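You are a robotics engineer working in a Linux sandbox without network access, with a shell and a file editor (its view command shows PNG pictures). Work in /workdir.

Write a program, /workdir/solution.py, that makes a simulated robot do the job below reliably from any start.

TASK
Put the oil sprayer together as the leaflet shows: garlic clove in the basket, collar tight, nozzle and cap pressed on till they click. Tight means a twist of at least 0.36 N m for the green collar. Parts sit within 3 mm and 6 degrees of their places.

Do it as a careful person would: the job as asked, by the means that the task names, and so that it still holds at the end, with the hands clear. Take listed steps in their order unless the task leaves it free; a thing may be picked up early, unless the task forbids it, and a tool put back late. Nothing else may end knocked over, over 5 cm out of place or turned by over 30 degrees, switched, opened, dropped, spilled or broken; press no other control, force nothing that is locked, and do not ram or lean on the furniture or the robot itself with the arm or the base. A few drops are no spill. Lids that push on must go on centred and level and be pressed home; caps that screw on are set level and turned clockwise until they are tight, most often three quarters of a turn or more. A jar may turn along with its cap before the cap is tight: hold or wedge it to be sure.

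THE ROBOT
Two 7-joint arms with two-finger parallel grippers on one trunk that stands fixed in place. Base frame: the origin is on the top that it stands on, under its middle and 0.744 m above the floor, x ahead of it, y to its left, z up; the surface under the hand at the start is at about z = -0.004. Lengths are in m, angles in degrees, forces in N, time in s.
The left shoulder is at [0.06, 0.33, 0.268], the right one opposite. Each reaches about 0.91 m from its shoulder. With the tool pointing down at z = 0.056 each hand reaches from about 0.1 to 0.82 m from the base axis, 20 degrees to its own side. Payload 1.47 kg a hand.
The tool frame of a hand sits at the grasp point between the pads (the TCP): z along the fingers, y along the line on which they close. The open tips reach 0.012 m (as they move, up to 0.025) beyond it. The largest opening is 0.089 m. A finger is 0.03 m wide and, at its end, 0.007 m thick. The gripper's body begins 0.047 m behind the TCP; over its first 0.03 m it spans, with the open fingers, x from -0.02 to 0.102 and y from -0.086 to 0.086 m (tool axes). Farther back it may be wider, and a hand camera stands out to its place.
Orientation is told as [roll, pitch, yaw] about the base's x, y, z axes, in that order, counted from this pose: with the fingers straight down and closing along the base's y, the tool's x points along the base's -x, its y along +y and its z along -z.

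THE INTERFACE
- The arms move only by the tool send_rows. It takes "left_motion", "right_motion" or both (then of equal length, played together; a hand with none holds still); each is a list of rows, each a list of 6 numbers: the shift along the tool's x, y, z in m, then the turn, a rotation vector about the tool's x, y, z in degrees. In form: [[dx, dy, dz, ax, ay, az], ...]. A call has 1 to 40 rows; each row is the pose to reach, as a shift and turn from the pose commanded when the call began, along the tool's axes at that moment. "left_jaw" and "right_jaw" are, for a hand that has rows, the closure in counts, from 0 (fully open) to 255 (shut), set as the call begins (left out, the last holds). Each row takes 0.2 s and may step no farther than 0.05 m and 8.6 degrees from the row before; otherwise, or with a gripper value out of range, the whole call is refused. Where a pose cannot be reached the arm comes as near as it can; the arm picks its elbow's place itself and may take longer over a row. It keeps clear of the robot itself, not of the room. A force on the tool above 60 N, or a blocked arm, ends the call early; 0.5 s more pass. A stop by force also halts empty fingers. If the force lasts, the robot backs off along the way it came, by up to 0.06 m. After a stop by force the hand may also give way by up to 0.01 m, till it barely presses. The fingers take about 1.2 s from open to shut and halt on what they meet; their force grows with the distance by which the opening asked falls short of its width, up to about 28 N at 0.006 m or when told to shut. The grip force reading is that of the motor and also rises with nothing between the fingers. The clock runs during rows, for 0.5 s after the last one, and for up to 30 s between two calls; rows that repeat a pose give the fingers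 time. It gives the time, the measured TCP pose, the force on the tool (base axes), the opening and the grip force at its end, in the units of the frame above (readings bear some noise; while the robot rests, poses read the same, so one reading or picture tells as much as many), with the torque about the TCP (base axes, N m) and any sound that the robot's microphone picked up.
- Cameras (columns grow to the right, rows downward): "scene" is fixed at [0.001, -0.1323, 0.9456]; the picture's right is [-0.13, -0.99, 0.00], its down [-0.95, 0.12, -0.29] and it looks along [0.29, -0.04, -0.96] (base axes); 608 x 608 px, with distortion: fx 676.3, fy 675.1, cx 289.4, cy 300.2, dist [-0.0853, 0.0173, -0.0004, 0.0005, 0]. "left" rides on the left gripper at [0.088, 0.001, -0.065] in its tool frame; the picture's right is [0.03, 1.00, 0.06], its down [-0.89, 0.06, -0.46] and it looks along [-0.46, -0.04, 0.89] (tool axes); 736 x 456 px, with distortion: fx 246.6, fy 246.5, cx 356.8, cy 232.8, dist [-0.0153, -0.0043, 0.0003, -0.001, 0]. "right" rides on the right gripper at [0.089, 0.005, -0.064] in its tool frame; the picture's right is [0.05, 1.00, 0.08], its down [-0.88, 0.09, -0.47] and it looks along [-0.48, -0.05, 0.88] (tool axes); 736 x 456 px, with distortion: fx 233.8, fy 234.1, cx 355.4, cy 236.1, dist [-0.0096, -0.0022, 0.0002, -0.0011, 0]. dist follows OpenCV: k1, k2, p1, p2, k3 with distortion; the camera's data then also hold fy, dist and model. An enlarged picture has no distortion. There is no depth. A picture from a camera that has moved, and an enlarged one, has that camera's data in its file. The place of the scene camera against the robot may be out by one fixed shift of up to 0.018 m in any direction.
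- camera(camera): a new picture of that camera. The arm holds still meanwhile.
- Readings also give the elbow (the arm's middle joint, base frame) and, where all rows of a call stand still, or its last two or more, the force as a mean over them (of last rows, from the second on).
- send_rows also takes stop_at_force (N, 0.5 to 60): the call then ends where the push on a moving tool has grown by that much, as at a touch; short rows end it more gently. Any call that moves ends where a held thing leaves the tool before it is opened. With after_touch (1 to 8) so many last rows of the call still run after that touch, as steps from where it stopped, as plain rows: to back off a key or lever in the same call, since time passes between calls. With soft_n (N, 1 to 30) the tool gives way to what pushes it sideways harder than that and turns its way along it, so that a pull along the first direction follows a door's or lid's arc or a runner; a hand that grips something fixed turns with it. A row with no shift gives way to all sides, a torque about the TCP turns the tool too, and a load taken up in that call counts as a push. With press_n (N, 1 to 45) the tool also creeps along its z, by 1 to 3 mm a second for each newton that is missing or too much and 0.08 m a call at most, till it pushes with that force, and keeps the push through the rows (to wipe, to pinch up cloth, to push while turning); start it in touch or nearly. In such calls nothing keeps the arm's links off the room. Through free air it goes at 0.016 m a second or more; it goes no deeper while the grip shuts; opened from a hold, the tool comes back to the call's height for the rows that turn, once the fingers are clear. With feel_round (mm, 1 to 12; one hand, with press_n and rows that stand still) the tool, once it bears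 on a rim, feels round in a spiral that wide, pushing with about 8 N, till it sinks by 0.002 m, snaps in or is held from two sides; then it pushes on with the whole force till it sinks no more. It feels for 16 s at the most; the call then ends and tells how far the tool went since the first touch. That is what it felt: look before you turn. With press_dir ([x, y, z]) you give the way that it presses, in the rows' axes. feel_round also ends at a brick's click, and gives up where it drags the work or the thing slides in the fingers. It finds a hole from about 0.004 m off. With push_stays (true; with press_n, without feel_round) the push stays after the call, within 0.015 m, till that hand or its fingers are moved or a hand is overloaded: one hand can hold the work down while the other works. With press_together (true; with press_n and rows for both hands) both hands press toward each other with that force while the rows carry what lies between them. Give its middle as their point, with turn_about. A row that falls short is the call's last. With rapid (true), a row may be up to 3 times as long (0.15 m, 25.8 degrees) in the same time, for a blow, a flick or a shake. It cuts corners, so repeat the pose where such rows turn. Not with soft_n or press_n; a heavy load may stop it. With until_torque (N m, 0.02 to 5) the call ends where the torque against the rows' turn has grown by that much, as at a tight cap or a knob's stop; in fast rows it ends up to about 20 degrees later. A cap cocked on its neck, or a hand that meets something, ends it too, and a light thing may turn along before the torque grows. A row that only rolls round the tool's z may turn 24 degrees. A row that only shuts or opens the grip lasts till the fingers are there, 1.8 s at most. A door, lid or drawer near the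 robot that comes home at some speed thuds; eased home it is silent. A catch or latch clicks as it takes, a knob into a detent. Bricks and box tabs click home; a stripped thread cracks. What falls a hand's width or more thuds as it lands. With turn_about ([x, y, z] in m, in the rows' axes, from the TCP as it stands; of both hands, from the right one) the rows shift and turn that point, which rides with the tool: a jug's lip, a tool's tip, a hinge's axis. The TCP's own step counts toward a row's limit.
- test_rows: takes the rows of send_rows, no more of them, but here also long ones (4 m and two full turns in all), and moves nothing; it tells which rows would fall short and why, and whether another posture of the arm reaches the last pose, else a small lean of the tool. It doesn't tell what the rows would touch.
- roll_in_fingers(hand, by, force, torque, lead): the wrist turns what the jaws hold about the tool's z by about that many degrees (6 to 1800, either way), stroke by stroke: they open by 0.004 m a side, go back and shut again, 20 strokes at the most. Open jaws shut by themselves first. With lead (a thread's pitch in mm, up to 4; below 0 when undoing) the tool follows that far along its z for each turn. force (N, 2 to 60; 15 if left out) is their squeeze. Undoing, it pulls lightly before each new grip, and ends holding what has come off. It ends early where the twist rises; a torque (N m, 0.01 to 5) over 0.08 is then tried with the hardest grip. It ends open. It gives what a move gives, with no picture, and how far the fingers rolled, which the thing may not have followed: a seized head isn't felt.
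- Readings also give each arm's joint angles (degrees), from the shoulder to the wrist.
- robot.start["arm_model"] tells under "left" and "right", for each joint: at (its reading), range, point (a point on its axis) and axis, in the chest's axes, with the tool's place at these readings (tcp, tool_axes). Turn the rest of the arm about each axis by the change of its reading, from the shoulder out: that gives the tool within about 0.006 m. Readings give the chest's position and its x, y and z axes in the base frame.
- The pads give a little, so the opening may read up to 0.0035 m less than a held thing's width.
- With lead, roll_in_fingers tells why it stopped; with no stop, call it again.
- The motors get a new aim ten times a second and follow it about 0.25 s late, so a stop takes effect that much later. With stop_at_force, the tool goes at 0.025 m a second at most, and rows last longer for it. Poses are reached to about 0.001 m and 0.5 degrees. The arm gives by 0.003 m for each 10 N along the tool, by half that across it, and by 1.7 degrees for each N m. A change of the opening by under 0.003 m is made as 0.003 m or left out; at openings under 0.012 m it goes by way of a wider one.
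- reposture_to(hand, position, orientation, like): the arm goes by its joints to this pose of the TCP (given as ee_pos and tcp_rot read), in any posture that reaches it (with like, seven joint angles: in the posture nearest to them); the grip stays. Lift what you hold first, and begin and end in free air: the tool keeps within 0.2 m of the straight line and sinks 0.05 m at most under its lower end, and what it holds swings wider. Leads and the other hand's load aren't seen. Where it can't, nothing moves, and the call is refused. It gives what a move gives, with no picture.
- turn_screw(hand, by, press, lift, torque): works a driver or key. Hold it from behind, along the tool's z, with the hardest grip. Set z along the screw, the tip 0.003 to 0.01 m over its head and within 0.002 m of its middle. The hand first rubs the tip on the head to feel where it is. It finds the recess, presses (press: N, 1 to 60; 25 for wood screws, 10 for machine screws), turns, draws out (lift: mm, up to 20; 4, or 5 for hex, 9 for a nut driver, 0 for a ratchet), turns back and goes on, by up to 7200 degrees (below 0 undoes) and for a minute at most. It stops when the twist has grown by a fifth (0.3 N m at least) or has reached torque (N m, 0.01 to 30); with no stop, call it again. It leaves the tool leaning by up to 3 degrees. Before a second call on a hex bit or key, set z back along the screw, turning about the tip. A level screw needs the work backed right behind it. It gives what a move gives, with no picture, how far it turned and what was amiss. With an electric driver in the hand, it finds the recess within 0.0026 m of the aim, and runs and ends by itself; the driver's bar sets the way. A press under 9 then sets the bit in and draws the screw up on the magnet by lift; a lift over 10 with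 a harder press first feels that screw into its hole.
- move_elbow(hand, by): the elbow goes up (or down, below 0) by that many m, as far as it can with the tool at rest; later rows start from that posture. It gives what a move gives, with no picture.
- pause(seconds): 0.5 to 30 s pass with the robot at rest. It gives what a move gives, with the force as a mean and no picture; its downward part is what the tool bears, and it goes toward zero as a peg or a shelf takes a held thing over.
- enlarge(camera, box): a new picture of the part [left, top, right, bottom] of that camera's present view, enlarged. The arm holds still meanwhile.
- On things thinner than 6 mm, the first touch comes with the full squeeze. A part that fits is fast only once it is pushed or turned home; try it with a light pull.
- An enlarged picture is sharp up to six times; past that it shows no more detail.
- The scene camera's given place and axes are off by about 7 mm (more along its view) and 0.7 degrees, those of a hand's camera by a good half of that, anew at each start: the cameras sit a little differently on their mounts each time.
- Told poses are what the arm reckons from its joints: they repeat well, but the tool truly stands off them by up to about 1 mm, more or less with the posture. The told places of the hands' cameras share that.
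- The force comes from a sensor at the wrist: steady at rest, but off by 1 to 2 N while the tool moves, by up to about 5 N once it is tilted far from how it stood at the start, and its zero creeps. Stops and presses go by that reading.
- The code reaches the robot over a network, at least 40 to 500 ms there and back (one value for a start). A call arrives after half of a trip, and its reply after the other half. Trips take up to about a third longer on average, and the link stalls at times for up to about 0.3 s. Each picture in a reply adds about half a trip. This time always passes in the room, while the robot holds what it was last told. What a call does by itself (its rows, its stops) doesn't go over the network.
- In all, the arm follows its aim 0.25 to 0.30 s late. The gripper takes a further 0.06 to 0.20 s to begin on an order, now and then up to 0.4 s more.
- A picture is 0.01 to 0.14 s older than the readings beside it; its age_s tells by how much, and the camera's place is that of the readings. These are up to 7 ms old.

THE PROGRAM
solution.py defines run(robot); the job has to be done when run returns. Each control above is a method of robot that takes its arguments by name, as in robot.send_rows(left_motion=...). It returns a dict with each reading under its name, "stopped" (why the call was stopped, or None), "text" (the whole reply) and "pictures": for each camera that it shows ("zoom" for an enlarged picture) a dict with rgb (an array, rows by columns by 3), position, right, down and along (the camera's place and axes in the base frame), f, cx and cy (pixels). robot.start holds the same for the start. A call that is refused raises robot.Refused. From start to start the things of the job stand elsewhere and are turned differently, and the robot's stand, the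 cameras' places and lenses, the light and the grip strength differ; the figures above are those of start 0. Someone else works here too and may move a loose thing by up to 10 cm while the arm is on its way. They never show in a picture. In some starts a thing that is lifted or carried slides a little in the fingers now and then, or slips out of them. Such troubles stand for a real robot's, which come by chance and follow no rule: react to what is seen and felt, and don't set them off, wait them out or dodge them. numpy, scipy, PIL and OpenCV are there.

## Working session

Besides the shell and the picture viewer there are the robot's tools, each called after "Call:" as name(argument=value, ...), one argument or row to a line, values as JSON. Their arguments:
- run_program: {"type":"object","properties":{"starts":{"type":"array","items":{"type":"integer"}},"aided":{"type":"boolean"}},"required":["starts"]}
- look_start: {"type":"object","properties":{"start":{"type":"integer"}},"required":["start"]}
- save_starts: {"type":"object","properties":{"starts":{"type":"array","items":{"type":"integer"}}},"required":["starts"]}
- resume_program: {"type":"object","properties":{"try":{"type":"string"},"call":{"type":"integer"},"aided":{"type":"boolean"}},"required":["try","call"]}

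Start 0 reads:
clock: 0.0
left_ee_pos: [0.4624, 0.0216, 0.3344]
left_tcp_rot: [0.0, 0.0, 0.1]
left_contact_force: [0.0, 0.0, 0.0]
left_wrist_torque: [0.0, 0.0, 0.0]
left_finger_gap: 0.0888
left_grasp_force: 0.0
left_joint angles: [27.9, 5.7, 10.3, 92.7, -1.0, 81.7, -141.7]
left_elbow: [0.127, 0.2839, 0.5542]
right_ee_pos: [0.3955, -0.327, 0.3237]
right_tcp_rot: [0.1, 0.0, -0.1]
right_contact_force: [0.0, 0.0, 0.0]
right_wrist_torque: [0.0, 0.0, 0.0]
right_finger_gap: 0.0888
right_grasp_force: 0.1
right_joint angles: [75.5, -52.9, -47.3, 124.7, -36.0, 95.8, -141.7]
right_elbow: [0.044, -0.5449, 0.4731]
chest position: [0.0, 0.0001, 0.268]
chest axes: [[1.0, 0.0002, 0.0], [-0.0002, 1.0, 0.0], [0.0, 0.0, 1.0]]
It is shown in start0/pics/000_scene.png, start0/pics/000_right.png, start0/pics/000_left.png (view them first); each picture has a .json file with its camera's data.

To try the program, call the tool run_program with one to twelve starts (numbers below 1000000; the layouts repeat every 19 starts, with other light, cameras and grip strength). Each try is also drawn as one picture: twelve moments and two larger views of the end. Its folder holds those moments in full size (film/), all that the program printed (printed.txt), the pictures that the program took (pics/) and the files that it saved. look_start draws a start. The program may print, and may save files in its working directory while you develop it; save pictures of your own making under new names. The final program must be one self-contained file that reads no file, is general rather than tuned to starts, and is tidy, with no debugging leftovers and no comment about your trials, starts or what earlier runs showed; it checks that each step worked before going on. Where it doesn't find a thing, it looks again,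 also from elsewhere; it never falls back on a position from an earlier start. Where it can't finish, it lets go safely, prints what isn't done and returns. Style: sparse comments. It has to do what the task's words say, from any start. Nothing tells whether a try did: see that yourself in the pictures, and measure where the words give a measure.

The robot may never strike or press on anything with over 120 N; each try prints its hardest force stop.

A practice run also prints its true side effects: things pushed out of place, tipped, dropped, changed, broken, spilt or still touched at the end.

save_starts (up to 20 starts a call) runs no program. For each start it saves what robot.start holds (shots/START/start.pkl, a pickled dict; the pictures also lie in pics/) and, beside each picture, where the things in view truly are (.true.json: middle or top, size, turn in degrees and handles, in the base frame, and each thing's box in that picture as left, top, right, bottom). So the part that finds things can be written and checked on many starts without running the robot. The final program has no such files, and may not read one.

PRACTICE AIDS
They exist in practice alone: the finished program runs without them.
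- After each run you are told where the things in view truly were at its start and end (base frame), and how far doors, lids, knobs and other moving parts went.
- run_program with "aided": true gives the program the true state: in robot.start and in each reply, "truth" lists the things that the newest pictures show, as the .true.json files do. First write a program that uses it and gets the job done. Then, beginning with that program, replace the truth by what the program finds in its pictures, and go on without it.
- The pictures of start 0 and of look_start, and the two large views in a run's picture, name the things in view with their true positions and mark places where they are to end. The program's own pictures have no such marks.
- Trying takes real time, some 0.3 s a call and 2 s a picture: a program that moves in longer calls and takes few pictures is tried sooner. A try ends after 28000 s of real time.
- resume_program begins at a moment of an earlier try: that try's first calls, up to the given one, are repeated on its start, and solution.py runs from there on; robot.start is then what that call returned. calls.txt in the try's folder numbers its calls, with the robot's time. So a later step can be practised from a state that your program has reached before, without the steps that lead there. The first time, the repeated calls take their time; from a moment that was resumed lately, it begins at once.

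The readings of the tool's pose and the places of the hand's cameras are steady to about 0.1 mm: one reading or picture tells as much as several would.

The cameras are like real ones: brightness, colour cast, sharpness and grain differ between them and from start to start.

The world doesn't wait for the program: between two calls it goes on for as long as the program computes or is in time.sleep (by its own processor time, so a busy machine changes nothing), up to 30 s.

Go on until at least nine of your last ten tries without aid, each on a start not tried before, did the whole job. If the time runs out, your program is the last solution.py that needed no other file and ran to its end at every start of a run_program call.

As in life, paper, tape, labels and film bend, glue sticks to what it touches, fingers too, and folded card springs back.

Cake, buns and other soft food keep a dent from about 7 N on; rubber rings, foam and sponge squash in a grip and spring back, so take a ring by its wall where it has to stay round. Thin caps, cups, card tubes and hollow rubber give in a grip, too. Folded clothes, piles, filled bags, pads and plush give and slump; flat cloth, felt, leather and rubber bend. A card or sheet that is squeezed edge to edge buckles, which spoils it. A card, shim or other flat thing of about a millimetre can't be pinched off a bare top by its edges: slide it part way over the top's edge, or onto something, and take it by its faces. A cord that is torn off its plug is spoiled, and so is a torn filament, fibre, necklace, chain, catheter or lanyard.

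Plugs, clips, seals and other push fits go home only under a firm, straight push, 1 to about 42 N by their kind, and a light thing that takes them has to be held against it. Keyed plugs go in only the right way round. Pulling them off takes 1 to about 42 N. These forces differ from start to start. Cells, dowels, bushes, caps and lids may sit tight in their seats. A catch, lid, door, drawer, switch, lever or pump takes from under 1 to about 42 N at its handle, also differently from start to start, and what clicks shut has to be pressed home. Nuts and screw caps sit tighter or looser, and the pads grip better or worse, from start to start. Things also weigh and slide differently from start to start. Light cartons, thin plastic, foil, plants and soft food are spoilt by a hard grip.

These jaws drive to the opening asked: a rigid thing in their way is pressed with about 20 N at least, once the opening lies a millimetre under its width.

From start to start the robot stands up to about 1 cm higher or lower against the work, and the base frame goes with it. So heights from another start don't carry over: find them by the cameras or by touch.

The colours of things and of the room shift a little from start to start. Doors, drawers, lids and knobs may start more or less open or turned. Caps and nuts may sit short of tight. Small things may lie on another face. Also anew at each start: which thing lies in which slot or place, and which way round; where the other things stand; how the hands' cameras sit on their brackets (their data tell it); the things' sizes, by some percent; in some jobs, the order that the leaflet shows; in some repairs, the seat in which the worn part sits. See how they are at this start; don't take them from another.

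```bash
cd /workdir; ls -laR . | head -50; for f in start0/pics/*.json; do echo $f; cat $f; echo; done; nproc; free -g; python3 -V
```

```text
.:
total 16
drwxr-xr-x  4 agent agent 4096 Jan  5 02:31 .
drwxr-xr-x 22 root  root  4096 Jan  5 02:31 ..
drwxr-xr-x  2 agent agent 4096 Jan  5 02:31 pics
drwxr-xr-x  3 agent agent 4096 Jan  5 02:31 start0

./pics:
total 8
drwxr-xr-x 2 agent agent 4096 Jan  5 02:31 .
drwxr-xr-x 4 agent agent 4096 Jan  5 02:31 ..

./start0:
total 12
drwxr-xr-x 3 agent agent 4096 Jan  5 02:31 .
drwxr-xr-x 4 agent agent 4096 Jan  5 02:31 ..
drwxr-xr-x 2 agent agent 4096 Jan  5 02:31 pics

./start0/pics:
total 1464
drwxr-xr-x 2 agent agent   4096 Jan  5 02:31 .
drwxr-xr-x 3 agent agent   4096 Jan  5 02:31 ..
-rw-r--r-- 1 agent agent    279 Jan  1  1970 000_left.json
-rw-r--r-- 1 agent agent 474316 Jan  1  1970 000_left.png
-rw-r--r-- 1 agent agent    281 Jan  1  1970 000_right.json
-rw-r--r-- 1 agent agent 514693 Jan  1  1970 000_right.png
-rw-r--r-- 1 agent agent    275 Jan  1  1970 000_scene.json
-rw-r--r-- 1 agent agent 484134 Jan  1  1970 000_scene.png
start0/pics/000_left.json
{"position": [0.3748, 0.0224, 0.4001], "right": [-0.0363, 0.9975, -0.0605], "down": [0.8844, 0.0603, 0.4628], "along": [0.4653, -0.0367, -0.8844], "f": 246.6, "cx": 356.8, "cy": 232.8, "fy": 246.5, "dist": [-0.0153, -0.0043, 0.0003, -0.001, 0], "model": "radial", "age_s": 0.028}
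start0/pics/000_right.json
{"position": [0.3067, -0.3211, 0.3885], "right": [-0.0515, 0.9954, -0.0813], "down": [0.8756, 0.0841, 0.4756], "along": [0.4803, -0.0466, -0.8759], "f": 233.8, "cx": 355.4, "cy": 236.1, "fy": 234.1, "dist": [-0.0096, -0.0022, 0.0002, -0.0011, 0], "model": "radial", "age_s": 0.036}
start0/pics/000_scene.json
{"position": [0.001, -0.1323, 0.9456], "right": [-0.1252, -0.9921, 0.0], "down": [-0.9502, 0.12, -0.2875], "along": [0.2853, -0.036, -0.9578], "f": 676.3, "cx": 289.4, "cy": 300.2, "fy": 675.1, "dist": [-0.0853, 0.0173, -0.0004, 0.0005, 0], "model": "radial", "age_s": 0.095}
2
               total        used        free      shared  buff/cache   available
Mem:               3           0           3           0           0           3
Swap:              0           0           0
Python 3.13.15
```

View /workdir/start0/pics/000_scene.png

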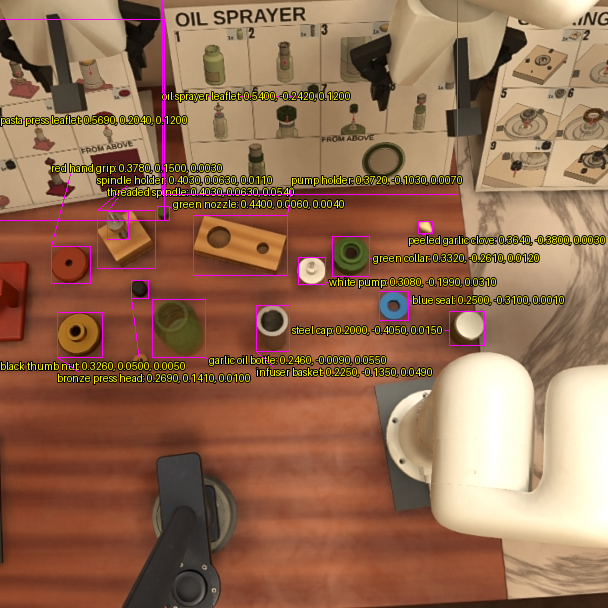

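View /workdir/start0/pics/000_right.png

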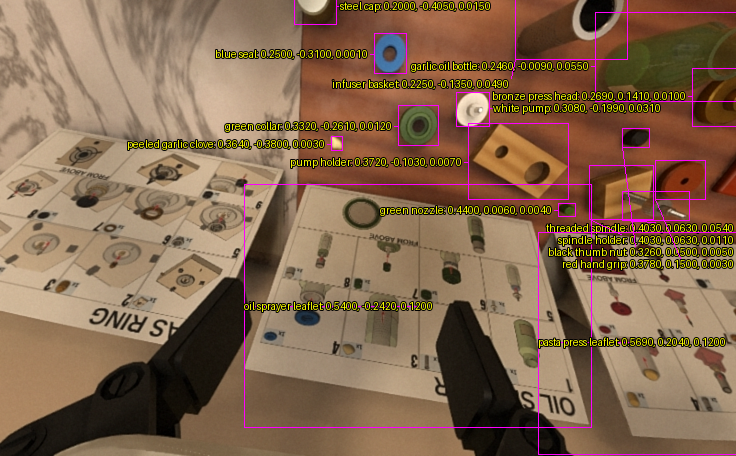

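View /workdir/start0/pics/000_left.png

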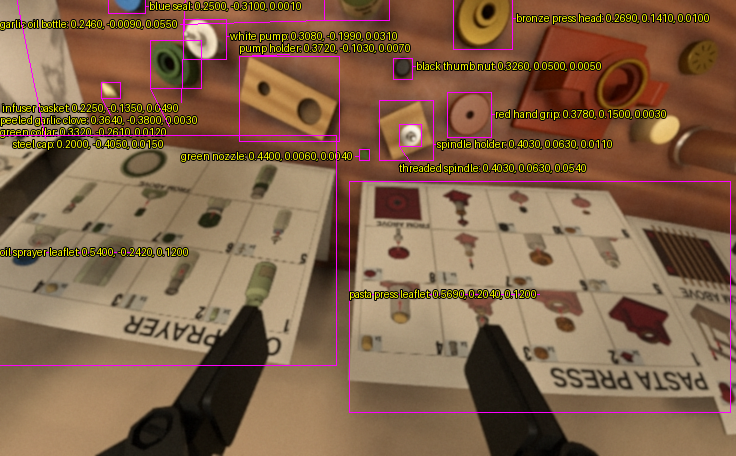

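Call:
save_starts(
  starts=[0,1,2,3,4,5,6,7,8,9,10,11,12,13,14,15,16,17,18,19],
)

```text
shots/0: start.pkl, pics/000_scene.true.json, pics/000_right.true.json, pics/000_left.true.json
shots/1: start.pkl, pics/000_scene.true.json, pics/000_right.true.json, pics/000_left.true.json
shots/2: start.pkl, pics/000_scene.true.json, pics/000_right.true.json, pics/000_left.true.json
shots/3: start.pkl, pics/000_scene.true.json, pics/000_right.true.json, pics/000_left.true.json
shots/4: start.pkl, pics/000_scene.true.json, pics/000_right.true.json, pics/000_left.true.json
shots/5: start.pkl, pics/000_scene.true.json, pics/000_right.true.json, pics/000_left.true.json
shots/6: start.pkl, pics/000_scene.true.json, pics/000_right.true.json, pics/000_left.true.json
shots/7: start.pkl, pics/000_scene.true.json, pics/000_right.true.json, pics/000_left.true.json
shots/8: start.pkl, pics/000_scene.true.json, pics/000_right.true.json, pics/000_left.true.json
shots/9: start.pkl, pics/000_scene.true.json, pics/000_right.true.json, pics/000_left.true.json
shots/10: start.pkl, pics/000_scene.true.json, pics/000_right.true.json, pics/000_left.true.json
shots/11: start.pkl, pics/000_scene.true.json, pics/000_right.true.json, pics/000_left.true.json
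shots/12: start.pkl, pics/000_scene.true.json, pics/000_right.true.json, pics/000_left.true.json
shots/13: start.pkl, pics/000_scene.true.json, pics/000_right.true.json, pics/000_left.true.json
shots/14: start.pkl, pics/000_scene.true.json, pics/000_right.true.json, pics/000_left.true.json
shots/15: start.pkl, pics/000_scene.true.json, pics/000_right.true.json, pics/000_left.true.json
shots/16: start.pkl, pics/000_scene.true.json, pics/000_right.true.json, pics/000_left.true.json
shots/17: start.pkl, pics/000_scene.true.json, pics/000_right.true.json, pics/000_left.true.json
shots/18: start.pkl, pics/000_scene.true.json, pics/000_right.true.json, pics/000_left.true.json
shots/19: start.pkl, pics/000_scene.true.json, pics/000_right.true.json, pics/000_left.true.json
```

```bash
cd /workdir; ls -R shots | head -40; cat shots/0/pics/*scene.true.json; python3 -c "
import pickle
d=pickle.load(open('shots/0/start.pkl','rb'))
for k,v in d.items():
    if k!='pictures': print(k,repr(v))
for k,v in d['pictures'].items(): print(k,{a:(b if a!='rgb' else b.shape) for a,b in v.items()})
"; pip list 2>/dev/null
```

```text
shots:
0
1
10
11
12
13
14
15
16
17
18
19
2
3
4
5
6
7
8
9

shots/0:
pics
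start.pkl

shots/0/pics:
000_left.json
000_left.png
000_left.true.json
000_right.json
000_right.png
000_right.true.json
000_scene.json
000_scene.png
000_scene.true.json

shots/1:
pics
start.pkl
{"time_s": 0.0, "things": [{"name": "garlic oil bottle", "centre": [0.246, -0.009, 0.055], "size": [0.058, 0.058, 0.118], "yaw": 112.0, "tilt": 0, "foot_top_z": [-0.004, 0.114], "box": [152, 299, 205, 357]}, {"name": "infuser basket", "centre": [0.225, -0.135, 0.049], "size": [0.041, 0.041, 0.107], "yaw": 9.0, "tilt": 0, "foot_top_z": [-0.004, 0.103], "box": [256, 305, 289, 351]}, {"name": "peeled garlic clove", "centre": [0.364, -0.38, 0.003], "size": [0.024, 0.016, 0.014], "yaw": -146.0, "tilt": 0, "foot_top_z": [-0.004, 0.01], "box": [418, 221, 432, 233]}, {"name": "blue seal", "centre": [0.25, -0.31, 0.001], "size": [0.041, 0.041, 0.011], "yaw": -92.0, "tilt": 0, "foot_top_z": [-0.004, 0.007], "box": [379, 291, 408, 320]}, {"name": "white pump", "centre": [0.308, -0.199, 0.031], "size": [0.039, 0.039, 0.071], "yaw": -4.0, "tilt": 0, "foot_top_z": [-0.004, 0.067], "box": [298, 257, 325, 284]}, {"name": "green collar", "centre": [0.332, -0.261, 0.012], "size": [0.052, 0.052, 0.032], "yaw": 171.0, "tilt": 0, "foot_top_z": [-0.004, 0.028], "box": [332, 236, 369, 276]}, {"name": "green nozzle", "centre": [0.44, 0.006, 0.004], "size": [0.016, 0.016, 0.017], "yaw": 148.0, "tilt": 0, "foot_top_z": [-0.004, 0.013], "box": [157, 206, 169, 220]}, {"name": "steel cap", "centre": [0.2, -0.405, 0.015], "size": [0.042, 0.042, 0.039], "yaw": -159.0, "tilt": 0, "foot_top_z": [-0.004, 0.035], "box": [449, 311, 484, 345]}, {"name": "threaded spindle", "centre": [0.403, 0.063, 0.054], "size": [0.025, 0.025, 0.105], "yaw": 116.0, "tilt": 0, "foot_top_z": [0.001, 0.106], "box": [107, 211, 128, 239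]}, {"name": "oil sprayer leaflet", "centre": [0.54, -0.242, 0.12], "size": [0.392, 0.18, 0.248], "yaw": -95.0, "tilt": 0, "foot_top_z": [-0.004, 0.243], "box": [162, -2, 457, 194]}, {"name": "spindle holder", "centre": [0.403, 0.063, 0.011], "size": [0.058, 0.058, 0.031], "yaw": -64.0, "tilt": 0, "foot_top_z": [-0.004, 0.027], "box": [97, 210, 155, 268]}, {"name": "pasta press leaflet", "centre": [0.569, 0.204, 0.12], "size": [0.392, 0.18, 0.248], "yaw": -89.0, "tilt": 0, "foot_top_z": [-0.004, 0.243], "box": [-36, 19, 164, 220]}, {"name": "black thumb nut", "centre": [0.326, 0.05, 0.005], "size": [0.023, 0.023, 0.018], "yaw": 100.0, "tilt": 0, "foot_top_z": [-0.004, 0.013], "box": [131, 280, 148, 298]}, {"name": "pump holder", "centre": [0.372, -0.103, 0.007], "size": [0.126, 0.056, 0.022], "yaw": -113.0, "tilt": 0, "foot_top_z": [-0.004, 0.018], "box": [193, 215, 287, 275]}, {"name": "red hand grip", "centre": [0.378, 0.15, 0.003], "size": [0.056, 0.056, 0.015], "yaw": -95.0, "tilt": 0, "foot_top_z": [-0.004, 0.01], "box": [51, 246, 90, 283]}, {"name": "bronze press head", "centre": [0.269, 0.141, 0.01], "size": [0.062, 0.062, 0.029], "yaw": 96.0, "tilt": 0, "foot_top_z": [-0.004, 0.025], "box": [57, 312, 102, 357]}]}stopped None
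text 'clock: 0.0\nleft_ee_pos: [0.4624, 0.0216, 0.3344]\nleft_tcp_rot: [0.0, 0.0, 0.1]\nleft_contact_force: [0.0, 0.0, 0.0]\nleft_wrist_torque: [0.0, 0.0, 0.0]\nleft_finger_gap: 0.0888\nleft_grasp_force: 0.0\nleft_joint angles: [27.9, 5.7, 10.3, 92.7, -1.0, 81.7, -141.7]\nleft_elbow: [0.127, 0.2839, 0.5542]\nright_ee_pos: [0.3955, -0.327, 0.3237]\nright_tcp_rot: [0.1, 0.0, -0.1]\nright_contact_force: [0.0, 0.0, 0.0]\nright_wrist_torque: [0.0, 0.0, 0.0]\nright_finger_gap: 0.0888\nright_grasp_force: 0.1\nright_joint angles: [75.5, -52.9, -47.3, 124.7, -36.0, 95.8, -141.7]\nright_elbow: [0.044, -0.5449, 0.4731]\nchest position: [0.0, 0.0001, 0.268]\nchest axes: [[1.0, 0.0002, 0.0], [-0.0002, 1.0, 0.0], [0.0, 0.0, 1.0]]'
clock 0.0
left_ee_pos [0.4624, 0.0216, 0.3344]
left_tcp_rot [0.0, 0.0, 0.1]
left_contact_force [0.0, 0.0, 0.0]
left_wrist_torque [0.0, 0.0, 0.0]
left_finger_gap 0.0888
left_grasp_force 0.0
left_joint angles [27.9, 5.7, 10.3, 92.7, -1.0, 81.7, -141.7]
left_elbow [0.127, 0.2839, 0.5542]
right_ee_pos [0.3955, -0.327, 0.3237]
right_tcp_rot [0.1, 0.0, -0.1]
right_contact_force [0.0, 0.0, 0.0]
right_wrist_torque [0.0, 0.0, 0.0]
right_finger_gap 0.0888
right_grasp_force 0.1
right_joint angles [75.5, -52.9, -47.3, 124.7, -36.0, 95.8, -141.7]
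right_elbow [0.044, -0.5449, 0.4731]
chest position [0.0, 0.0001, 0.268]
chest axes [[1.0, 0.0002, 0.0], [-0.0002, 1.0, 0.0], [0.0, 0.0, 1.0]]
arm_model {'left': {'at': [27.86, 5.73, 10.27, 92.72, -1.01, 81.66, -141.68], 'range': [[-175.0, 175.0], [-116.0, 118.0], [-175.0, 175.0], [-3.0, 181.0], [-175.0, 175.0], [-95.0, 178.0], [-175.0, 175.0]], 'point': [[0.06, 0.33, 0.0], [0.06, 0.33, 0.0], [0.0859, 0.3163, 0.2916], [0.1269, 0.284, 0.2864], [0.4028, 0.0684, 0.3133], [0.4028, 0.0684, 0.3133], [0.4625, 0.0214, 0.2163]], 'axis': [[0.0, 0.0, -1.0], [0.4673, 0.8841, 0.0], [-0.0883, 0.0467, -0.995], [0.6167, 0.787, -0.0178], [-0.7771, 0.6123, 0.1453], [0.6188, 0.7855, -0.0004], [0.0004, 0.0001, 1.0]], 'slides': [False, False, False, False, False, False, False], 'tcp': [0.4624, 0.0214, 0.0665], 'tool_axes': [[-1.0, -0.0016, 0.0004], [-0.0016, 1.0, -0.0001], [-0.0004, -0.0001, -1.0]]}, 'right': {'at': [75.54, -52.88, -47.3, 124.66, -36.04, 95.79, -141.73], 'range': [[-175.0, 175.0], [-116.0, 118.0], [-175.0, 175.0], [-3.0, 181.0], [-175.0, 175.0], [-95.0, 178.0], [-175.0, 175.0]], 'point': [[0.06, -0.33, 0.0], [0.06, -0.33, 0.0], [0.0016, -0.5562, 0.1769], [0.0444, -0.5451, 0.2052], [0.3356, -0.3746, 0.3024], [0.3356, -0.3746, 0.3024], [0.3954, -0.3275, 0.2054]], 'axis': [[0.0, 0.0, 1.0], [-0.9683, 0.2498, 0.0], [-0.1992, -0.7721, 0.6035], [-0.546, 0.5988, 0.586], [0.7827, 0.6141, 0.1017], [-0.6174, 0.7867, 0.0008], [0.0002, 0.0011, -1.0]], 'slides': [False, False, False, False, False, False, False], 'tcp': [0.3954, -0.3274, 0.0556], 'tool_axes': [[-1.0, 0.0025, -0.0002], [0.0025, 1.0, 0.0011], [0.0002, 0.0011, -1.0]]}}
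scene {'position': array([ 0.001 , -0.1323,  0.9456]), 'right': array([-0.1252, -0.9921,  0.    ]), 'down': array([-0.9502,  0.12  , -0.2875]), 'along': array([ 0.2853, -0.036 , -0.9578]), 'f': 676.3, 'cx': 289.4, 'cy': 300.2, 'fy': 675.1, 'dist': array([-0.0853,  0.0173, -0.0004,  0.0005,  0.    ]), 'model': 'radial', 'age_s': 0.095, 'rgb': (608, 608, 3)}
right {'position': array([ 0.3067, -0.3211,  0.3885]), 'right': array([-0.0515,  0.9954, -0.0813]), 'down': array([0.8756, 0.0841, 0.4756]), 'along': array([ 0.4803, -0.0466, -0.8759]), 'f': 233.8, 'cx': 355.4, 'cy': 236.1, 'fy': 234.1, 'dist': array([-0.0096, -0.0022,  0.0002, -0.0011,  0.    ]), 'model': 'radial', 'age_s': 0.036, 'rgb': (456, 736, 3)}
left {'position': array([0.3748, 0.0224, 0.4001]), 'right': array([-0.0363,  0.9975, -0.0605]), 'down': array([0.8844, 0.0603, 0.4628]), 'along': array([ 0.4653, -0.0367, -0.8844]), 'f': 246.6, 'cx': 356.8, 'cy': 232.8, 'fy': 246.5, 'dist': array([-0.0153, -0.0043,  0.0003, -0.001 ,  0.    ]), 'model': 'radial', 'age_s': 0.028, 'rgb': (456, 736, 3)}
```

```bash
cd /workdir; python3 -c "
import numpy, scipy, cv2, PIL; print(numpy.__version__, scipy.__version__, cv2.__version__, PIL.__version__)
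import pkgutil; print([m.name for m in pkgutil.iter_modules() if 'site-packages' in str(m.module_finder)])"; which gcc g++ cc clang
python3 -c "
import json,glob
names=['garlic oil bottle','infuser basket','peeled garlic clove','blue seal','white pump','green collar','green nozzle','steel cap','pump holder','oil sprayer leaflet']
T={}
for s in range(20):
    T[s]={}
    for f in glob.glob(f'shots/{s}/pics/*.true.json'):
        for t in json.load(open(f))['things']: T[s][t['name']]=t
for n in names:
    print(n)
    for s in range(20):
        t=T[s].get(n)
        print('  ',s, t and (t['centre'],t['size'],t['yaw'],t['tilt'],t['foot_top_z']))
print(set(n for s in T for n in T[s]))
"
python3 -c "
from PIL import Image
for k in range(0,20,6):
    im=Image.new('RGB',(608*3,608*2))
    for i in range(6):
        if k+i<20: im.paste(Image.open(f'shots/{k+i}/pics/000_scene.png'),((i%3)*608,(i//3)*608))
    im.save(f'm{k}.png')
"
```

```text
2.3.5 1.16.1 4.12.0 12.3.0
['OpenGL', 'PIL', 'absl', 'etils', 'fsspec', 'glfw', 'importlib_resources', 'mujoco', 'numpy', 'scipy', 'typing_extensions', 'zipp']
garlic oil bottle
   0 ([0.246, -0.009, 0.055], [0.058, 0.058, 0.118], 112.0, 0, [-0.004, 0.114])
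   1 ([0.225, -0.156, 0.052], [0.055, 0.055, 0.111], -124.0, 0, [-0.004, 0.107])
   2 ([0.274, -0.29, 0.054], [0.056, 0.056, 0.114], -97.0, 0, [-0.003, 0.111])
   3 ([0.235, -0.237, 0.052], [0.054, 0.054, 0.11], 99.0, 0, [-0.004, 0.107])
   4 ([0.213, -0.194, 0.06], [0.059, 0.059, 0.12], 109.0, 0, [0.0, 0.12])
   5 ([0.216, -0.291, 0.056], [0.06, 0.06, 0.123], -94.0, 0, [-0.005, 0.117])
   6 ([0.206, -0.14, 0.05], [0.057, 0.057, 0.117], 159.0, 0, [-0.008, 0.108])
   7 ([0.296, -0.433, 0.051], [0.058, 0.058, 0.119], 162.0, 0, [-0.008, 0.111])
   8 ([0.382, -0.486, 0.062], [0.062, 0.062, 0.127], -31.0, 0, [-0.001, 0.126])
   9 ([0.328, -0.412, 0.051], [0.057, 0.057, 0.115], -98.0, 0, [-0.007, 0.108])
   10 ([0.283, -0.261, 0.052], [0.055, 0.055, 0.112], -98.0, 0, [-0.004, 0.108])
   11 ([0.267, -0.328, 0.053], [0.056, 0.056, 0.114], 148.0, 0, [-0.004, 0.11])
   12 ([0.365, -0.325, 0.06], [0.06, 0.06, 0.123], 61.0, 0, [-0.001, 0.121])
   13 ([0.21, -0.275, 0.052], [0.06, 0.06, 0.121], 2.0, 0, [-0.008, 0.113])
   14 ([0.245, -0.177, 0.057], [0.059, 0.059, 0.12], -150.0, 0, [-0.003, 0.117])
   15 ([0.301, -0.407, 0.047], [0.055, 0.055, 0.112], 88.0, 0, [-0.009, 0.103])
   16 ([0.271, -0.215, 0.059], [0.059, 0.059, 0.12], -105.0, 0, [-0.001, 0.12])
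   17 ([0.281, -0.15, 0.057], [0.058, 0.058, 0.118], 48.0, 0, [-0.002, 0.116])
   18 ([0.404, -0.522, 0.057], [0.058, 0.058, 0.118], -87.0, 0, [-0.002, 0.116])
   19 ([0.246, -0.009, 0.055], [0.058, 0.058, 0.118], 112.0, 0, [-0.004, 0.114])
infuser basket
   0 ([0.225, -0.135, 0.049], [0.041, 0.041, 0.107], 9.0, 0, [-0.004, 0.103])
   1 ([0.402, -0.119, 0.047], [0.039, 0.039, 0.101], 106.0, 0, [-0.004, 0.097])
   2 ([0.425, -0.178, 0.049], [0.04, 0.04, 0.103], 86.0, 0, [-0.003, 0.1])
   3 ([0.28, -0.062, 0.046], [0.038, 0.038, 0.1], 75.0, 0, [-0.004, 0.096])
   4 ([0.409, -0.057, 0.054], [0.042, 0.042, 0.109], 155.0, 0, [0.0, 0.109])
   5 ([0.332, -0.26, 0.05], [0.043, 0.043, 0.111], -130.0, 0, [-0.005, 0.106])
   6 ([0.395, -0.058, 0.045], [0.041, 0.041, 0.106], -47.0, 0, [-0.008, 0.097])
   7 ([0.353, -0.513, 0.046], [0.041, 0.041, 0.108], -16.0, 0, [-0.008, 0.1])
   8 ([0.383, -0.33, 0.056], [0.044, 0.044, 0.115], -113.0, 0, [-0.001, 0.114])
   9 ([0.423, -0.208, 0.045], [0.04, 0.04, 0.104], 165.0, 0, [-0.007, 0.097])
   10 ([0.393, -0.099, 0.047], [0.039, 0.039, 0.102], 76.0, 0, [-0.004, 0.098])
   11 ([0.264, -0.175, 0.048], [0.04, 0.04, 0.103], -137.0, 0, [-0.004, 0.099])
   12 ([0.253, -0.125, 0.054], [0.043, 0.043, 0.111], -166.0, 0, [-0.001, 0.11])
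   13 ([0.372, -0.152, 0.047], [0.042, 0.042, 0.11], 156.0, 0, [-0.008, 0.102])
   14 ([0.388, -0.252, 0.052], [0.042, 0.042, 0.109], -16.0, 0, [-0.003, 0.106])
   15 ([0.388, -0.354, 0.042], [0.039, 0.039, 0.101], -158.0, 0, [-0.009, 0.092])
   16 ([0.263, -0.125, 0.054], [0.042, 0.042, 0.109], 88.0, 0, [-0.001, 0.108])
   17 ([0.255, -0.35, 0.051], [0.041, 0.041, 0.107], 94.0, 0, [-0.002, 0.105])
   18 ([0.452, -0.314, 0.052], [0.041, 0.041, 0.107], -39.0, 0, [-0.002, 0.105])
   19 ([0.225, -0.135, 0.049], [0.041, 0.041, 0.107], 9.0, 0, [-0.004, 0.103])
peeled garlic clove
   0 ([0.364, -0.38, 0.003], [0.024, 0.016, 0.014], -146.0, 0, [-0.004, 0.01])
   1 ([0.286, -0.246, 0.003], [0.023, 0.015, 0.013], 137.0, 0, [-0.004, 0.01])
   2 ([0.336, -0.257, 0.004], [0.023, 0.016, 0.014], 153.0, 0, [-0.003, 0.011])
   3 ([0.27, -0.316, 0.003], [0.022, 0.015, 0.013], -24.0, 0, [-0.004, 0.01])
   4 ([0.27, -0.069, 0.007], [0.024, 0.017, 0.014], 5.0, 0, [0.0, 0.014])
   5 ([0.409, -0.164, 0.002], [0.025, 0.017, 0.015], 38.0, 0, [-0.005, 0.009])
   6 ([0.287, -0.217, -0.001], [0.024, 0.016, 0.014], 54.0, 0, [-0.008, 0.006])
   7 ([0.361, -0.334, -0.001], [0.024, 0.016, 0.014], 31.0, 0, [-0.008, 0.006])
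   8 ([0.239, -0.189, 0.006], [0.026, 0.018, 0.015], -21.0, 0, [-0.001, 0.014])
   9 ([0.332, -0.485, 0.0], [0.023, 0.016, 0.014], -20.0, 0, [-0.007, 0.007])
   10 ([0.439, -0.119, 0.003], [0.023, 0.016, 0.013], -175.0, 0, [-0.004, 0.009])
   11 ([0.422, -0.298, 0.003], [0.023, 0.016, 0.014], 91.0, 0, [-0.004, 0.01])
   12 ([0.265, -0.494, 0.006], [0.025, 0.017, 0.015], -15.0, 0, [-0.001, 0.013])
   13 ([0.303, -0.41, -0.001], [0.025, 0.017, 0.015], 133.0, 0, [-0.008, 0.006])
   14 ([0.356, -0.473, 0.004], [0.024, 0.017, 0.014], 178.0, 0, [-0.003, 0.012])
   15 ([0.294, -0.151, -0.002], [0.023, 0.016, 0.013], 90.0, 0, [-0.009, 0.004])
   16 ([0.453, -0.258, 0.006], [0.024, 0.017, 0.014], -60.0, 0, [-0.001, 0.014])
   17 ([0.383, -0.366, 0.005], [0.024, 0.016, 0.014], 13.0, 0, [-0.002, 0.012])
   18 ([0.499, -0.41, 0.005], [0.024, 0.016, 0.014], 120.0, 0, [-0.002, 0.013])
   19 ([0.364, -0.38, 0.003], [0.024, 0.016, 0.014], -146.0, 0, [-0.004, 0.01])
blue seal
   0 ([0.25, -0.31, 0.001], [0.041, 0.041, 0.011], -92.0, 0, [-0.004, 0.007])
   1 ([0.405, -0.044, 0.002], [0.039, 0.039, 0.01], -99.0, 0, [-0.004, 0.007])
   2 ([0.289, -0.107, 0.002], [0.04, 0.04, 0.011], -108.0, 0, [-0.003, 0.008])
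   3 ([0.295, -0.266, 0.001], [0.038, 0.038, 0.01], 105.0, 0, [-0.004, 0.007])
   4 ([0.326, -0.395, 0.005], [0.042, 0.042, 0.011], 175.0, 0, [0.0, 0.011])
   5 ([0.229, -0.142, 0.0], [0.043, 0.043, 0.011], -98.0, 0, [-0.005, 0.006])
   6 ([0.242, 0.0, -0.003], [0.041, 0.041, 0.011], -109.0, 0, [-0.008, 0.003])
   7 ([0.375, -0.237, -0.002], [0.041, 0.041, 0.011], 27.0, 0, [-0.008, 0.003])
   8 ([0.21, -0.293, 0.005], [0.044, 0.044, 0.012], -28.0, 0, [-0.001, 0.011])
   9 ([0.255, -0.213, -0.002], [0.04, 0.04, 0.011], -114.0, 0, [-0.007, 0.004])
   10 ([0.284, -0.09, 0.001], [0.039, 0.039, 0.01], 16.0, 0, [-0.004, 0.006])
   11 ([0.403, -0.388, 0.001], [0.04, 0.04, 0.011], -140.0, 0, [-0.004, 0.007])
   12 ([0.245, -0.31, 0.004], [0.043, 0.043, 0.011], -122.0, 0, [-0.001, 0.01])
   13 ([0.213, -0.133, -0.003], [0.042, 0.042, 0.011], -64.0, 0, [-0.008, 0.003])
   14 ([0.385, -0.315, 0.003], [0.042, 0.042, 0.011], -56.0, 0, [-0.003, 0.008])
   15 ([0.304, -0.321, -0.004], [0.039, 0.039, 0.01], -66.0, 0, [-0.009, 0.001])
   16 ([0.323, -0.328, 0.005], [0.042, 0.042, 0.011], -111.0, 0, [-0.001, 0.01])
   17 ([0.444, -0.136, 0.003], [0.041, 0.041, 0.011], 179.0, 0, [-0.002, 0.009])
   18 ([0.463, -0.151, 0.004], [0.041, 0.041, 0.011], 73.0, 0, [-0.002, 0.009])
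   19 ([0.25, -0.31, 0.001], [0.041, 0.041, 0.011], -92.0, 0, [-0.004, 0.007])
white pump
   0 ([0.308, -0.199, 0.031], [0.039, 0.039, 0.071], -4.0, 0, [-0.004, 0.067])
   1 ([0.357, -0.356, 0.03], [0.037, 0.037, 0.067], 167.0, 0, [-0.004, 0.063])
   2 ([0.426, -0.4, 0.031], [0.038, 0.038, 0.069], 11.0, 0, [-0.003, 0.066])
   3 ([0.355, -0.262, 0.03], [0.036, 0.036, 0.066], 161.0, 0, [-0.004, 0.063])
   4 ([0.397, -0.185, 0.036], [0.04, 0.04, 0.072], 45.0, 0, [0.0, 0.072])
   5 ([0.412, -0.35, 0.031], [0.041, 0.041, 0.074], -139.0, 0, [-0.005, 0.068])
   6 ([0.229, -0.251, 0.027], [0.039, 0.039, 0.07], -98.0, 0, [-0.008, 0.062])
   7 ([0.185, -0.36, 0.028], [0.039, 0.039, 0.071], -18.0, 0, [-0.008, 0.063])
   8 ([0.383, -0.207, 0.037], [0.042, 0.042, 0.076], 121.0, 0, [-0.001, 0.075])
   9 ([0.217, -0.407, 0.028], [0.038, 0.038, 0.069], -154.0, 0, [-0.007, 0.062])
   10 ([0.355, -0.357, 0.03], [0.037, 0.037, 0.067], -85.0, 0, [-0.004, 0.063])
   11 ([0.373, -0.311, 0.03], [0.038, 0.038, 0.068], 25.0, 0, [-0.004, 0.065])
   12 ([0.392, -0.418, 0.036], [0.041, 0.041, 0.074], -84.0, 0, [-0.001, 0.072])
   13 ([0.233, -0.371, 0.028], [0.04, 0.04, 0.073], 8.0, 0, [-0.008, 0.065])
   14 ([0.234, -0.073, 0.033], [0.04, 0.04, 0.072], -39.0, 0, [-0.003, 0.07])
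   15 ([0.444, -0.199, 0.029], [0.037, 0.037, 0.067], 173.0, 0, [-0.004, 0.063])
   16 ([0.434, -0.143, 0.035], [0.04, 0.04, 0.072], 71.0, 0, [-0.001, 0.072])
   17 ([0.452, -0.343, 0.033], [0.039, 0.039, 0.071], 32.0, 0, [-0.002, 0.069])
   18 ([0.475, -0.223, 0.034], [0.039, 0.039, 0.071], 97.0, 0, [-0.002, 0.069])
   19 ([0.308, -0.199, 0.031], [0.039, 0.039, 0.071], -4.0, 0, [-0.004, 0.067])
green collar
   0 ([0.332, -0.261, 0.012], [0.052, 0.052, 0.032], 171.0, 0, [-0.004, 0.028])
   1 ([0.344, -0.192, 0.011], [0.049, 0.049, 0.03], 172.0, 0, [-0.004, 0.026])
   2 ([0.428, -0.308, 0.013], [0.05, 0.05, 0.031], 107.0, 0, [-0.003, 0.028])
   3 ([0.393, -0.332, 0.011], [0.049, 0.049, 0.03], -14.0, 0, [-0.004, 0.026])
   4 ([0.188, -0.261, 0.016], [0.053, 0.053, 0.033], 32.0, 0, [0.0, 0.032])
   5 ([0.237, -0.4, 0.011], [0.054, 0.054, 0.033], 127.0, 0, [-0.005, 0.028])
   6 ([0.314, -0.381, 0.007], [0.051, 0.051, 0.032], 97.0, 0, [-0.008, 0.023])
   7 ([0.229, -0.587, 0.008], [0.052, 0.052, 0.032], -175.0, 0, [-0.008, 0.024])
   8 ([0.219, -0.464, 0.016], [0.056, 0.056, 0.034], -170.0, 0, [-0.001, 0.033])
   9 ([0.185, -0.56, 0.009], [0.051, 0.051, 0.031], -107.0, 0, [-0.007, 0.024])
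   10 ([0.388, -0.416, 0.011], [0.049, 0.049, 0.03], -38.0, 0, [-0.004, 0.026])
   11 ([0.397, -0.527, 0.012], [0.05, 0.05, 0.031], 87.0, 0, [-0.004, 0.027])
   12 ([0.45, -0.458, 0.015], [0.054, 0.054, 0.033], -97.0, 0, [-0.001, 0.032])
   13 ([0.352, -0.333, 0.008], [0.053, 0.053, 0.033], -100.0, 0, [-0.008, 0.025])
   14 ([0.286, -0.352, 0.013], [0.053, 0.053, 0.033], -94.0, 0, [-0.003, 0.03])
   15 ([0.317, -0.507, 0.006], [0.049, 0.049, 0.03], 33.0, 0, [-0.009, 0.021])
   16 ([0.303, -0.419, 0.015], [0.053, 0.053, 0.033], -102.0, 0, [-0.001, 0.032])
   17 ([0.359, -0.46, 0.014], [0.052, 0.052, 0.032], -172.0, 0, [-0.002, 0.03])
   18 ([0.27, -0.485, 0.014], [0.052, 0.052, 0.032], 130.0, 0, [-0.002, 0.03])
   19 ([0.332, -0.261, 0.012], [0.052, 0.052, 0.032], 171.0, 0, [-0.004, 0.028])
green nozzle
   0 ([0.44, 0.006, 0.004], [0.016, 0.016, 0.017], 148.0, 0, [-0.004, 0.013])
   1 ([0.263, -0.332, 0.004], [0.015, 0.015, 0.016], 124.0, 0, [-0.004, 0.012])
   2 ([0.287, -0.176, 0.005], [0.015, 0.015, 0.016], -38.0, 0, [-0.003, 0.014])
   3 ([0.388, -0.398, 0.004], [0.015, 0.015, 0.016], -42.0, 0, [-0.004, 0.012])
   4 ([0.319, -0.317, 0.008], [0.016, 0.016, 0.017], -168.0, 0, [0.0, 0.017])
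   5 ([0.26, -0.483, 0.003], [0.017, 0.017, 0.018], -104.0, 0, [-0.005, 0.012])
   6 ([0.35, -0.319, 0.0], [0.016, 0.016, 0.017], -61.0, 0, [-0.008, 0.008])
   7 ([0.258, -0.375, 0.001], [0.016, 0.016, 0.017], -144.0, 0, [-0.008, 0.009])
   8 ([0.283, -0.413, 0.008], [0.017, 0.017, 0.018], 157.0, 0, [-0.001, 0.017])
   9 ([0.317, -0.354, 0.001], [0.016, 0.016, 0.017], 35.0, 0, [-0.007, 0.01])
   10 ([0.254, -0.433, 0.004], [0.015, 0.015, 0.016], 123.0, 0, [-0.004, 0.012])
   11 ([0.301, -0.067, 0.004], [0.015, 0.015, 0.016], -169.0, 0, [-0.004, 0.013])
   12 ([0.288, -0.452, 0.007], [0.017, 0.017, 0.018], 94.0, 0, [-0.001, 0.016])
   13 ([0.209, -0.438, 0.0], [0.016, 0.016, 0.017], 78.0, 0, [-0.008, 0.009])
   14 ([0.226, -0.367, 0.006], [0.016, 0.016, 0.017], -156.0, 0, [-0.003, 0.014])
   15 ([0.443, -0.566, -0.001], [0.015, 0.015, 0.016], -146.0, 0, [-0.009, 0.007])
   16 ([0.332, -0.487, 0.008], [0.016, 0.016, 0.017], -164.0, 0, [-0.001, 0.016])
   17 ([0.269, -0.273, 0.006], [0.016, 0.016, 0.017], 59.0, 0, [-0.002, 0.015])
   18 ([0.317, -0.429, 0.007], [0.016, 0.016, 0.017], 77.0, 0, [-0.002, 0.015])
   19 ([0.44, 0.006, 0.004], [0.016, 0.016, 0.017], 148.0, 0, [-0.004, 0.013])
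steel cap
   0 ([0.2, -0.405, 0.015], [0.042, 0.042, 0.039], -159.0, 0, [-0.004, 0.035])
   1 ([0.359, -0.275, 0.015], [0.04, 0.04, 0.037], -104.0, 0, [-0.004, 0.033])
   2 ([0.31, -0.345, 0.016], [0.041, 0.041, 0.038], -18.0, 0, [-0.003, 0.035])
   3 ([0.249, -0.448, 0.015], [0.039, 0.039, 0.036], 89.0, 0, [-0.004, 0.033])
   4 ([0.334, -0.245, 0.02], [0.043, 0.043, 0.04], 94.0, 0, [0.0, 0.039])
   5 ([0.318, -0.355, 0.015], [0.044, 0.044, 0.041], -8.0, 0, [-0.005, 0.035])
   6 ([0.2, -0.341, 0.011], [0.042, 0.042, 0.039], 99.0, 0, [-0.008, 0.03])
   7 ([0.229, -0.463, 0.012], [0.042, 0.042, 0.039], 64.0, 0, [-0.008, 0.031])
   8 ([0.345, -0.408, 0.02], [0.045, 0.045, 0.042], -28.0, 0, [-0.001, 0.041])
   9 ([0.37, -0.591, 0.012], [0.041, 0.041, 0.038], -92.0, 0, [-0.007, 0.031])
   10 ([0.233, -0.345, 0.014], [0.04, 0.04, 0.037], -38.0, 0, [-0.004, 0.033])
   11 ([0.286, -0.415, 0.015], [0.04, 0.04, 0.038], -102.0, 0, [-0.004, 0.034])
   12 ([0.437, -0.291, 0.019], [0.044, 0.044, 0.041], 123.0, 0, [-0.001, 0.039])
   13 ([0.295, -0.487, 0.012], [0.043, 0.043, 0.04], -55.0, 0, [-0.008, 0.032])
   14 ([0.202, -0.444, 0.017], [0.043, 0.043, 0.04], -106.0, 0, [-0.003, 0.037])
   15 ([0.431, -0.415, 0.01], [0.04, 0.04, 0.037], 84.0, 0, [-0.009, 0.028])
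   16 ([0.383, -0.463, 0.019], [0.043, 0.043, 0.04], 88.0, 0, [-0.001, 0.039])
   17 ([0.309, -0.415, 0.017], [0.042, 0.042, 0.039], -115.0, 0, [-0.002, 0.037])
   18 ([0.271, -0.346, 0.018], [0.042, 0.042, 0.039], -90.0, 0, [-0.002, 0.037])
   19 ([0.2, -0.405, 0.015], [0.042, 0.042, 0.039], -159.0, 0, [-0.004, 0.035])
pump holder
   0 ([0.372, -0.103, 0.007], [0.126, 0.056, 0.022], -113.0, 0, [-0.004, 0.018])
   1 ([0.29, -0.092, 0.007], [0.119, 0.053, 0.021], -74.0, 0, [-0.004, 0.017])
   2 ([0.366, -0.155, 0.008], [0.122, 0.054, 0.021], -87.0, 0, [-0.003, 0.018])
   3 ([0.388, -0.139, 0.007], [0.118, 0.052, 0.021], -104.0, 0, [-0.004, 0.017])
   4 ([0.345, -0.052, 0.011], [0.129, 0.057, 0.022], -95.0, 0, [0.0, 0.022])
   5 ([0.333, -0.132, 0.006], [0.131, 0.058, 0.023], -91.0, 0, [-0.005, 0.017])
   6 ([0.324, -0.093, 0.003], [0.125, 0.055, 0.022], -95.0, 180, [-0.008, 0.013])
   7 None
   8 None
   9 None
   10 None
   11 ([0.353, -0.19, 0.007], [0.121, 0.054, 0.021], -96.0, 0, [-0.004, 0.017])
   12 ([0.362, -0.19, 0.01], [0.131, 0.058, 0.023], -71.0, 0, [-0.001, 0.022])
   13 ([0.293, -0.191, 0.003], [0.129, 0.058, 0.023], -92.0, 0, [-0.008, 0.014])
   14 ([0.336, -0.144, 0.008], [0.128, 0.057, 0.022], -97.0, 0, [-0.003, 0.02])
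   15 None
   16 ([0.363, -0.176, 0.028], [0.129, 0.057, 0.022], -66.0, 90, [-0.001, 0.056])
   17 ([0.367, -0.176, 0.009], [0.126, 0.056, 0.022], -91.0, 0, [-0.002, 0.02])
   18 ([0.378, -0.18, 0.009], [0.126, 0.056, 0.022], -71.0, 0, [-0.002, 0.02])
   19 ([0.372, -0.103, 0.007], [0.126, 0.056, 0.022], -113.0, 0, [-0.004, 0.018])
oil sprayer leaflet
   0 ([0.54, -0.242, 0.12], [0.392, 0.18, 0.248], -95.0, 0, [-0.004, 0.243])
   1 ([0.54, -0.218, 0.135], [0.439, 0.201, 0.277], -93.0, 0, [-0.004, 0.274])
   2 None
   3 ([0.562, -0.262, 0.135], [0.439, 0.201, 0.277], -93.0, 0, [-0.004, 0.274])
   4 ([0.55, -0.194, 0.136], [0.433, 0.198, 0.273], -95.0, 0, [0.0, 0.273])
   5 ([0.552, -0.247, 0.133], [0.439, 0.201, 0.277], -84.0, 0, [-0.005, 0.272])
   6 ([0.528, -0.237, 0.13], [0.439, 0.201, 0.277], -95.0, 0, [-0.008, 0.269])
   7 ([0.521, -0.34, 0.131], [0.439, 0.201, 0.277], -86.0, 0, [-0.008, 0.269])
   8 None
   9 None
   10 ([0.548, -0.335, 0.119], [0.389, 0.178, 0.246], -95.0, 0, [-0.004, 0.242])
   11 None
   12 None
   13 None
   14 None
   15 ([0.604, -0.379, 0.117], [0.398, 0.183, 0.252], -94.0, 0, [-0.009, 0.243])
   16 ([0.577, -0.315, 0.132], [0.421, 0.193, 0.266], -92.0, 0, [-0.001, 0.265])
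   17 None
   18 ([0.619, -0.289, 0.123], [0.396, 0.182, 0.25], -84.0, 0, [-0.002, 0.249])
   19 ([0.54, -0.242, 0.12], [0.392, 0.18, 0.248], -95.0, 0, [-0.004, 0.243])
{'blue seal', 'spindle holder', 'black thumb nut', 'pump holder', 'infuser basket', 'bronze press head', 'steel cap', 'red hand grip', 'gas ring leaflet', 'oil sprayer leaflet', 'green collar', 'green nozzle', 'garlic oil bottle', 'pasta press stand', 'bronze washer', 'peeled garlic clove', 'pasta press leaflet', 'threaded spindle', 'white pump'}which: no gcc in (/usr/local/sbin:/usr/local/bin:/usr/sbin:/usr/bin:/sbin:/bin)
which: no g++ in (/usr/local/sbin:/usr/local/bin:/usr/sbin:/usr/bin:/sbin:/bin)
which: no cc in (/usr/local/sbin:/usr/local/bin:/usr/sbin:/usr/bin:/sbin:/bin)
which: no clang in (/usr/local/sbin:/usr/local/bin:/usr/sbin:/usr/bin:/sbin:/bin)
```

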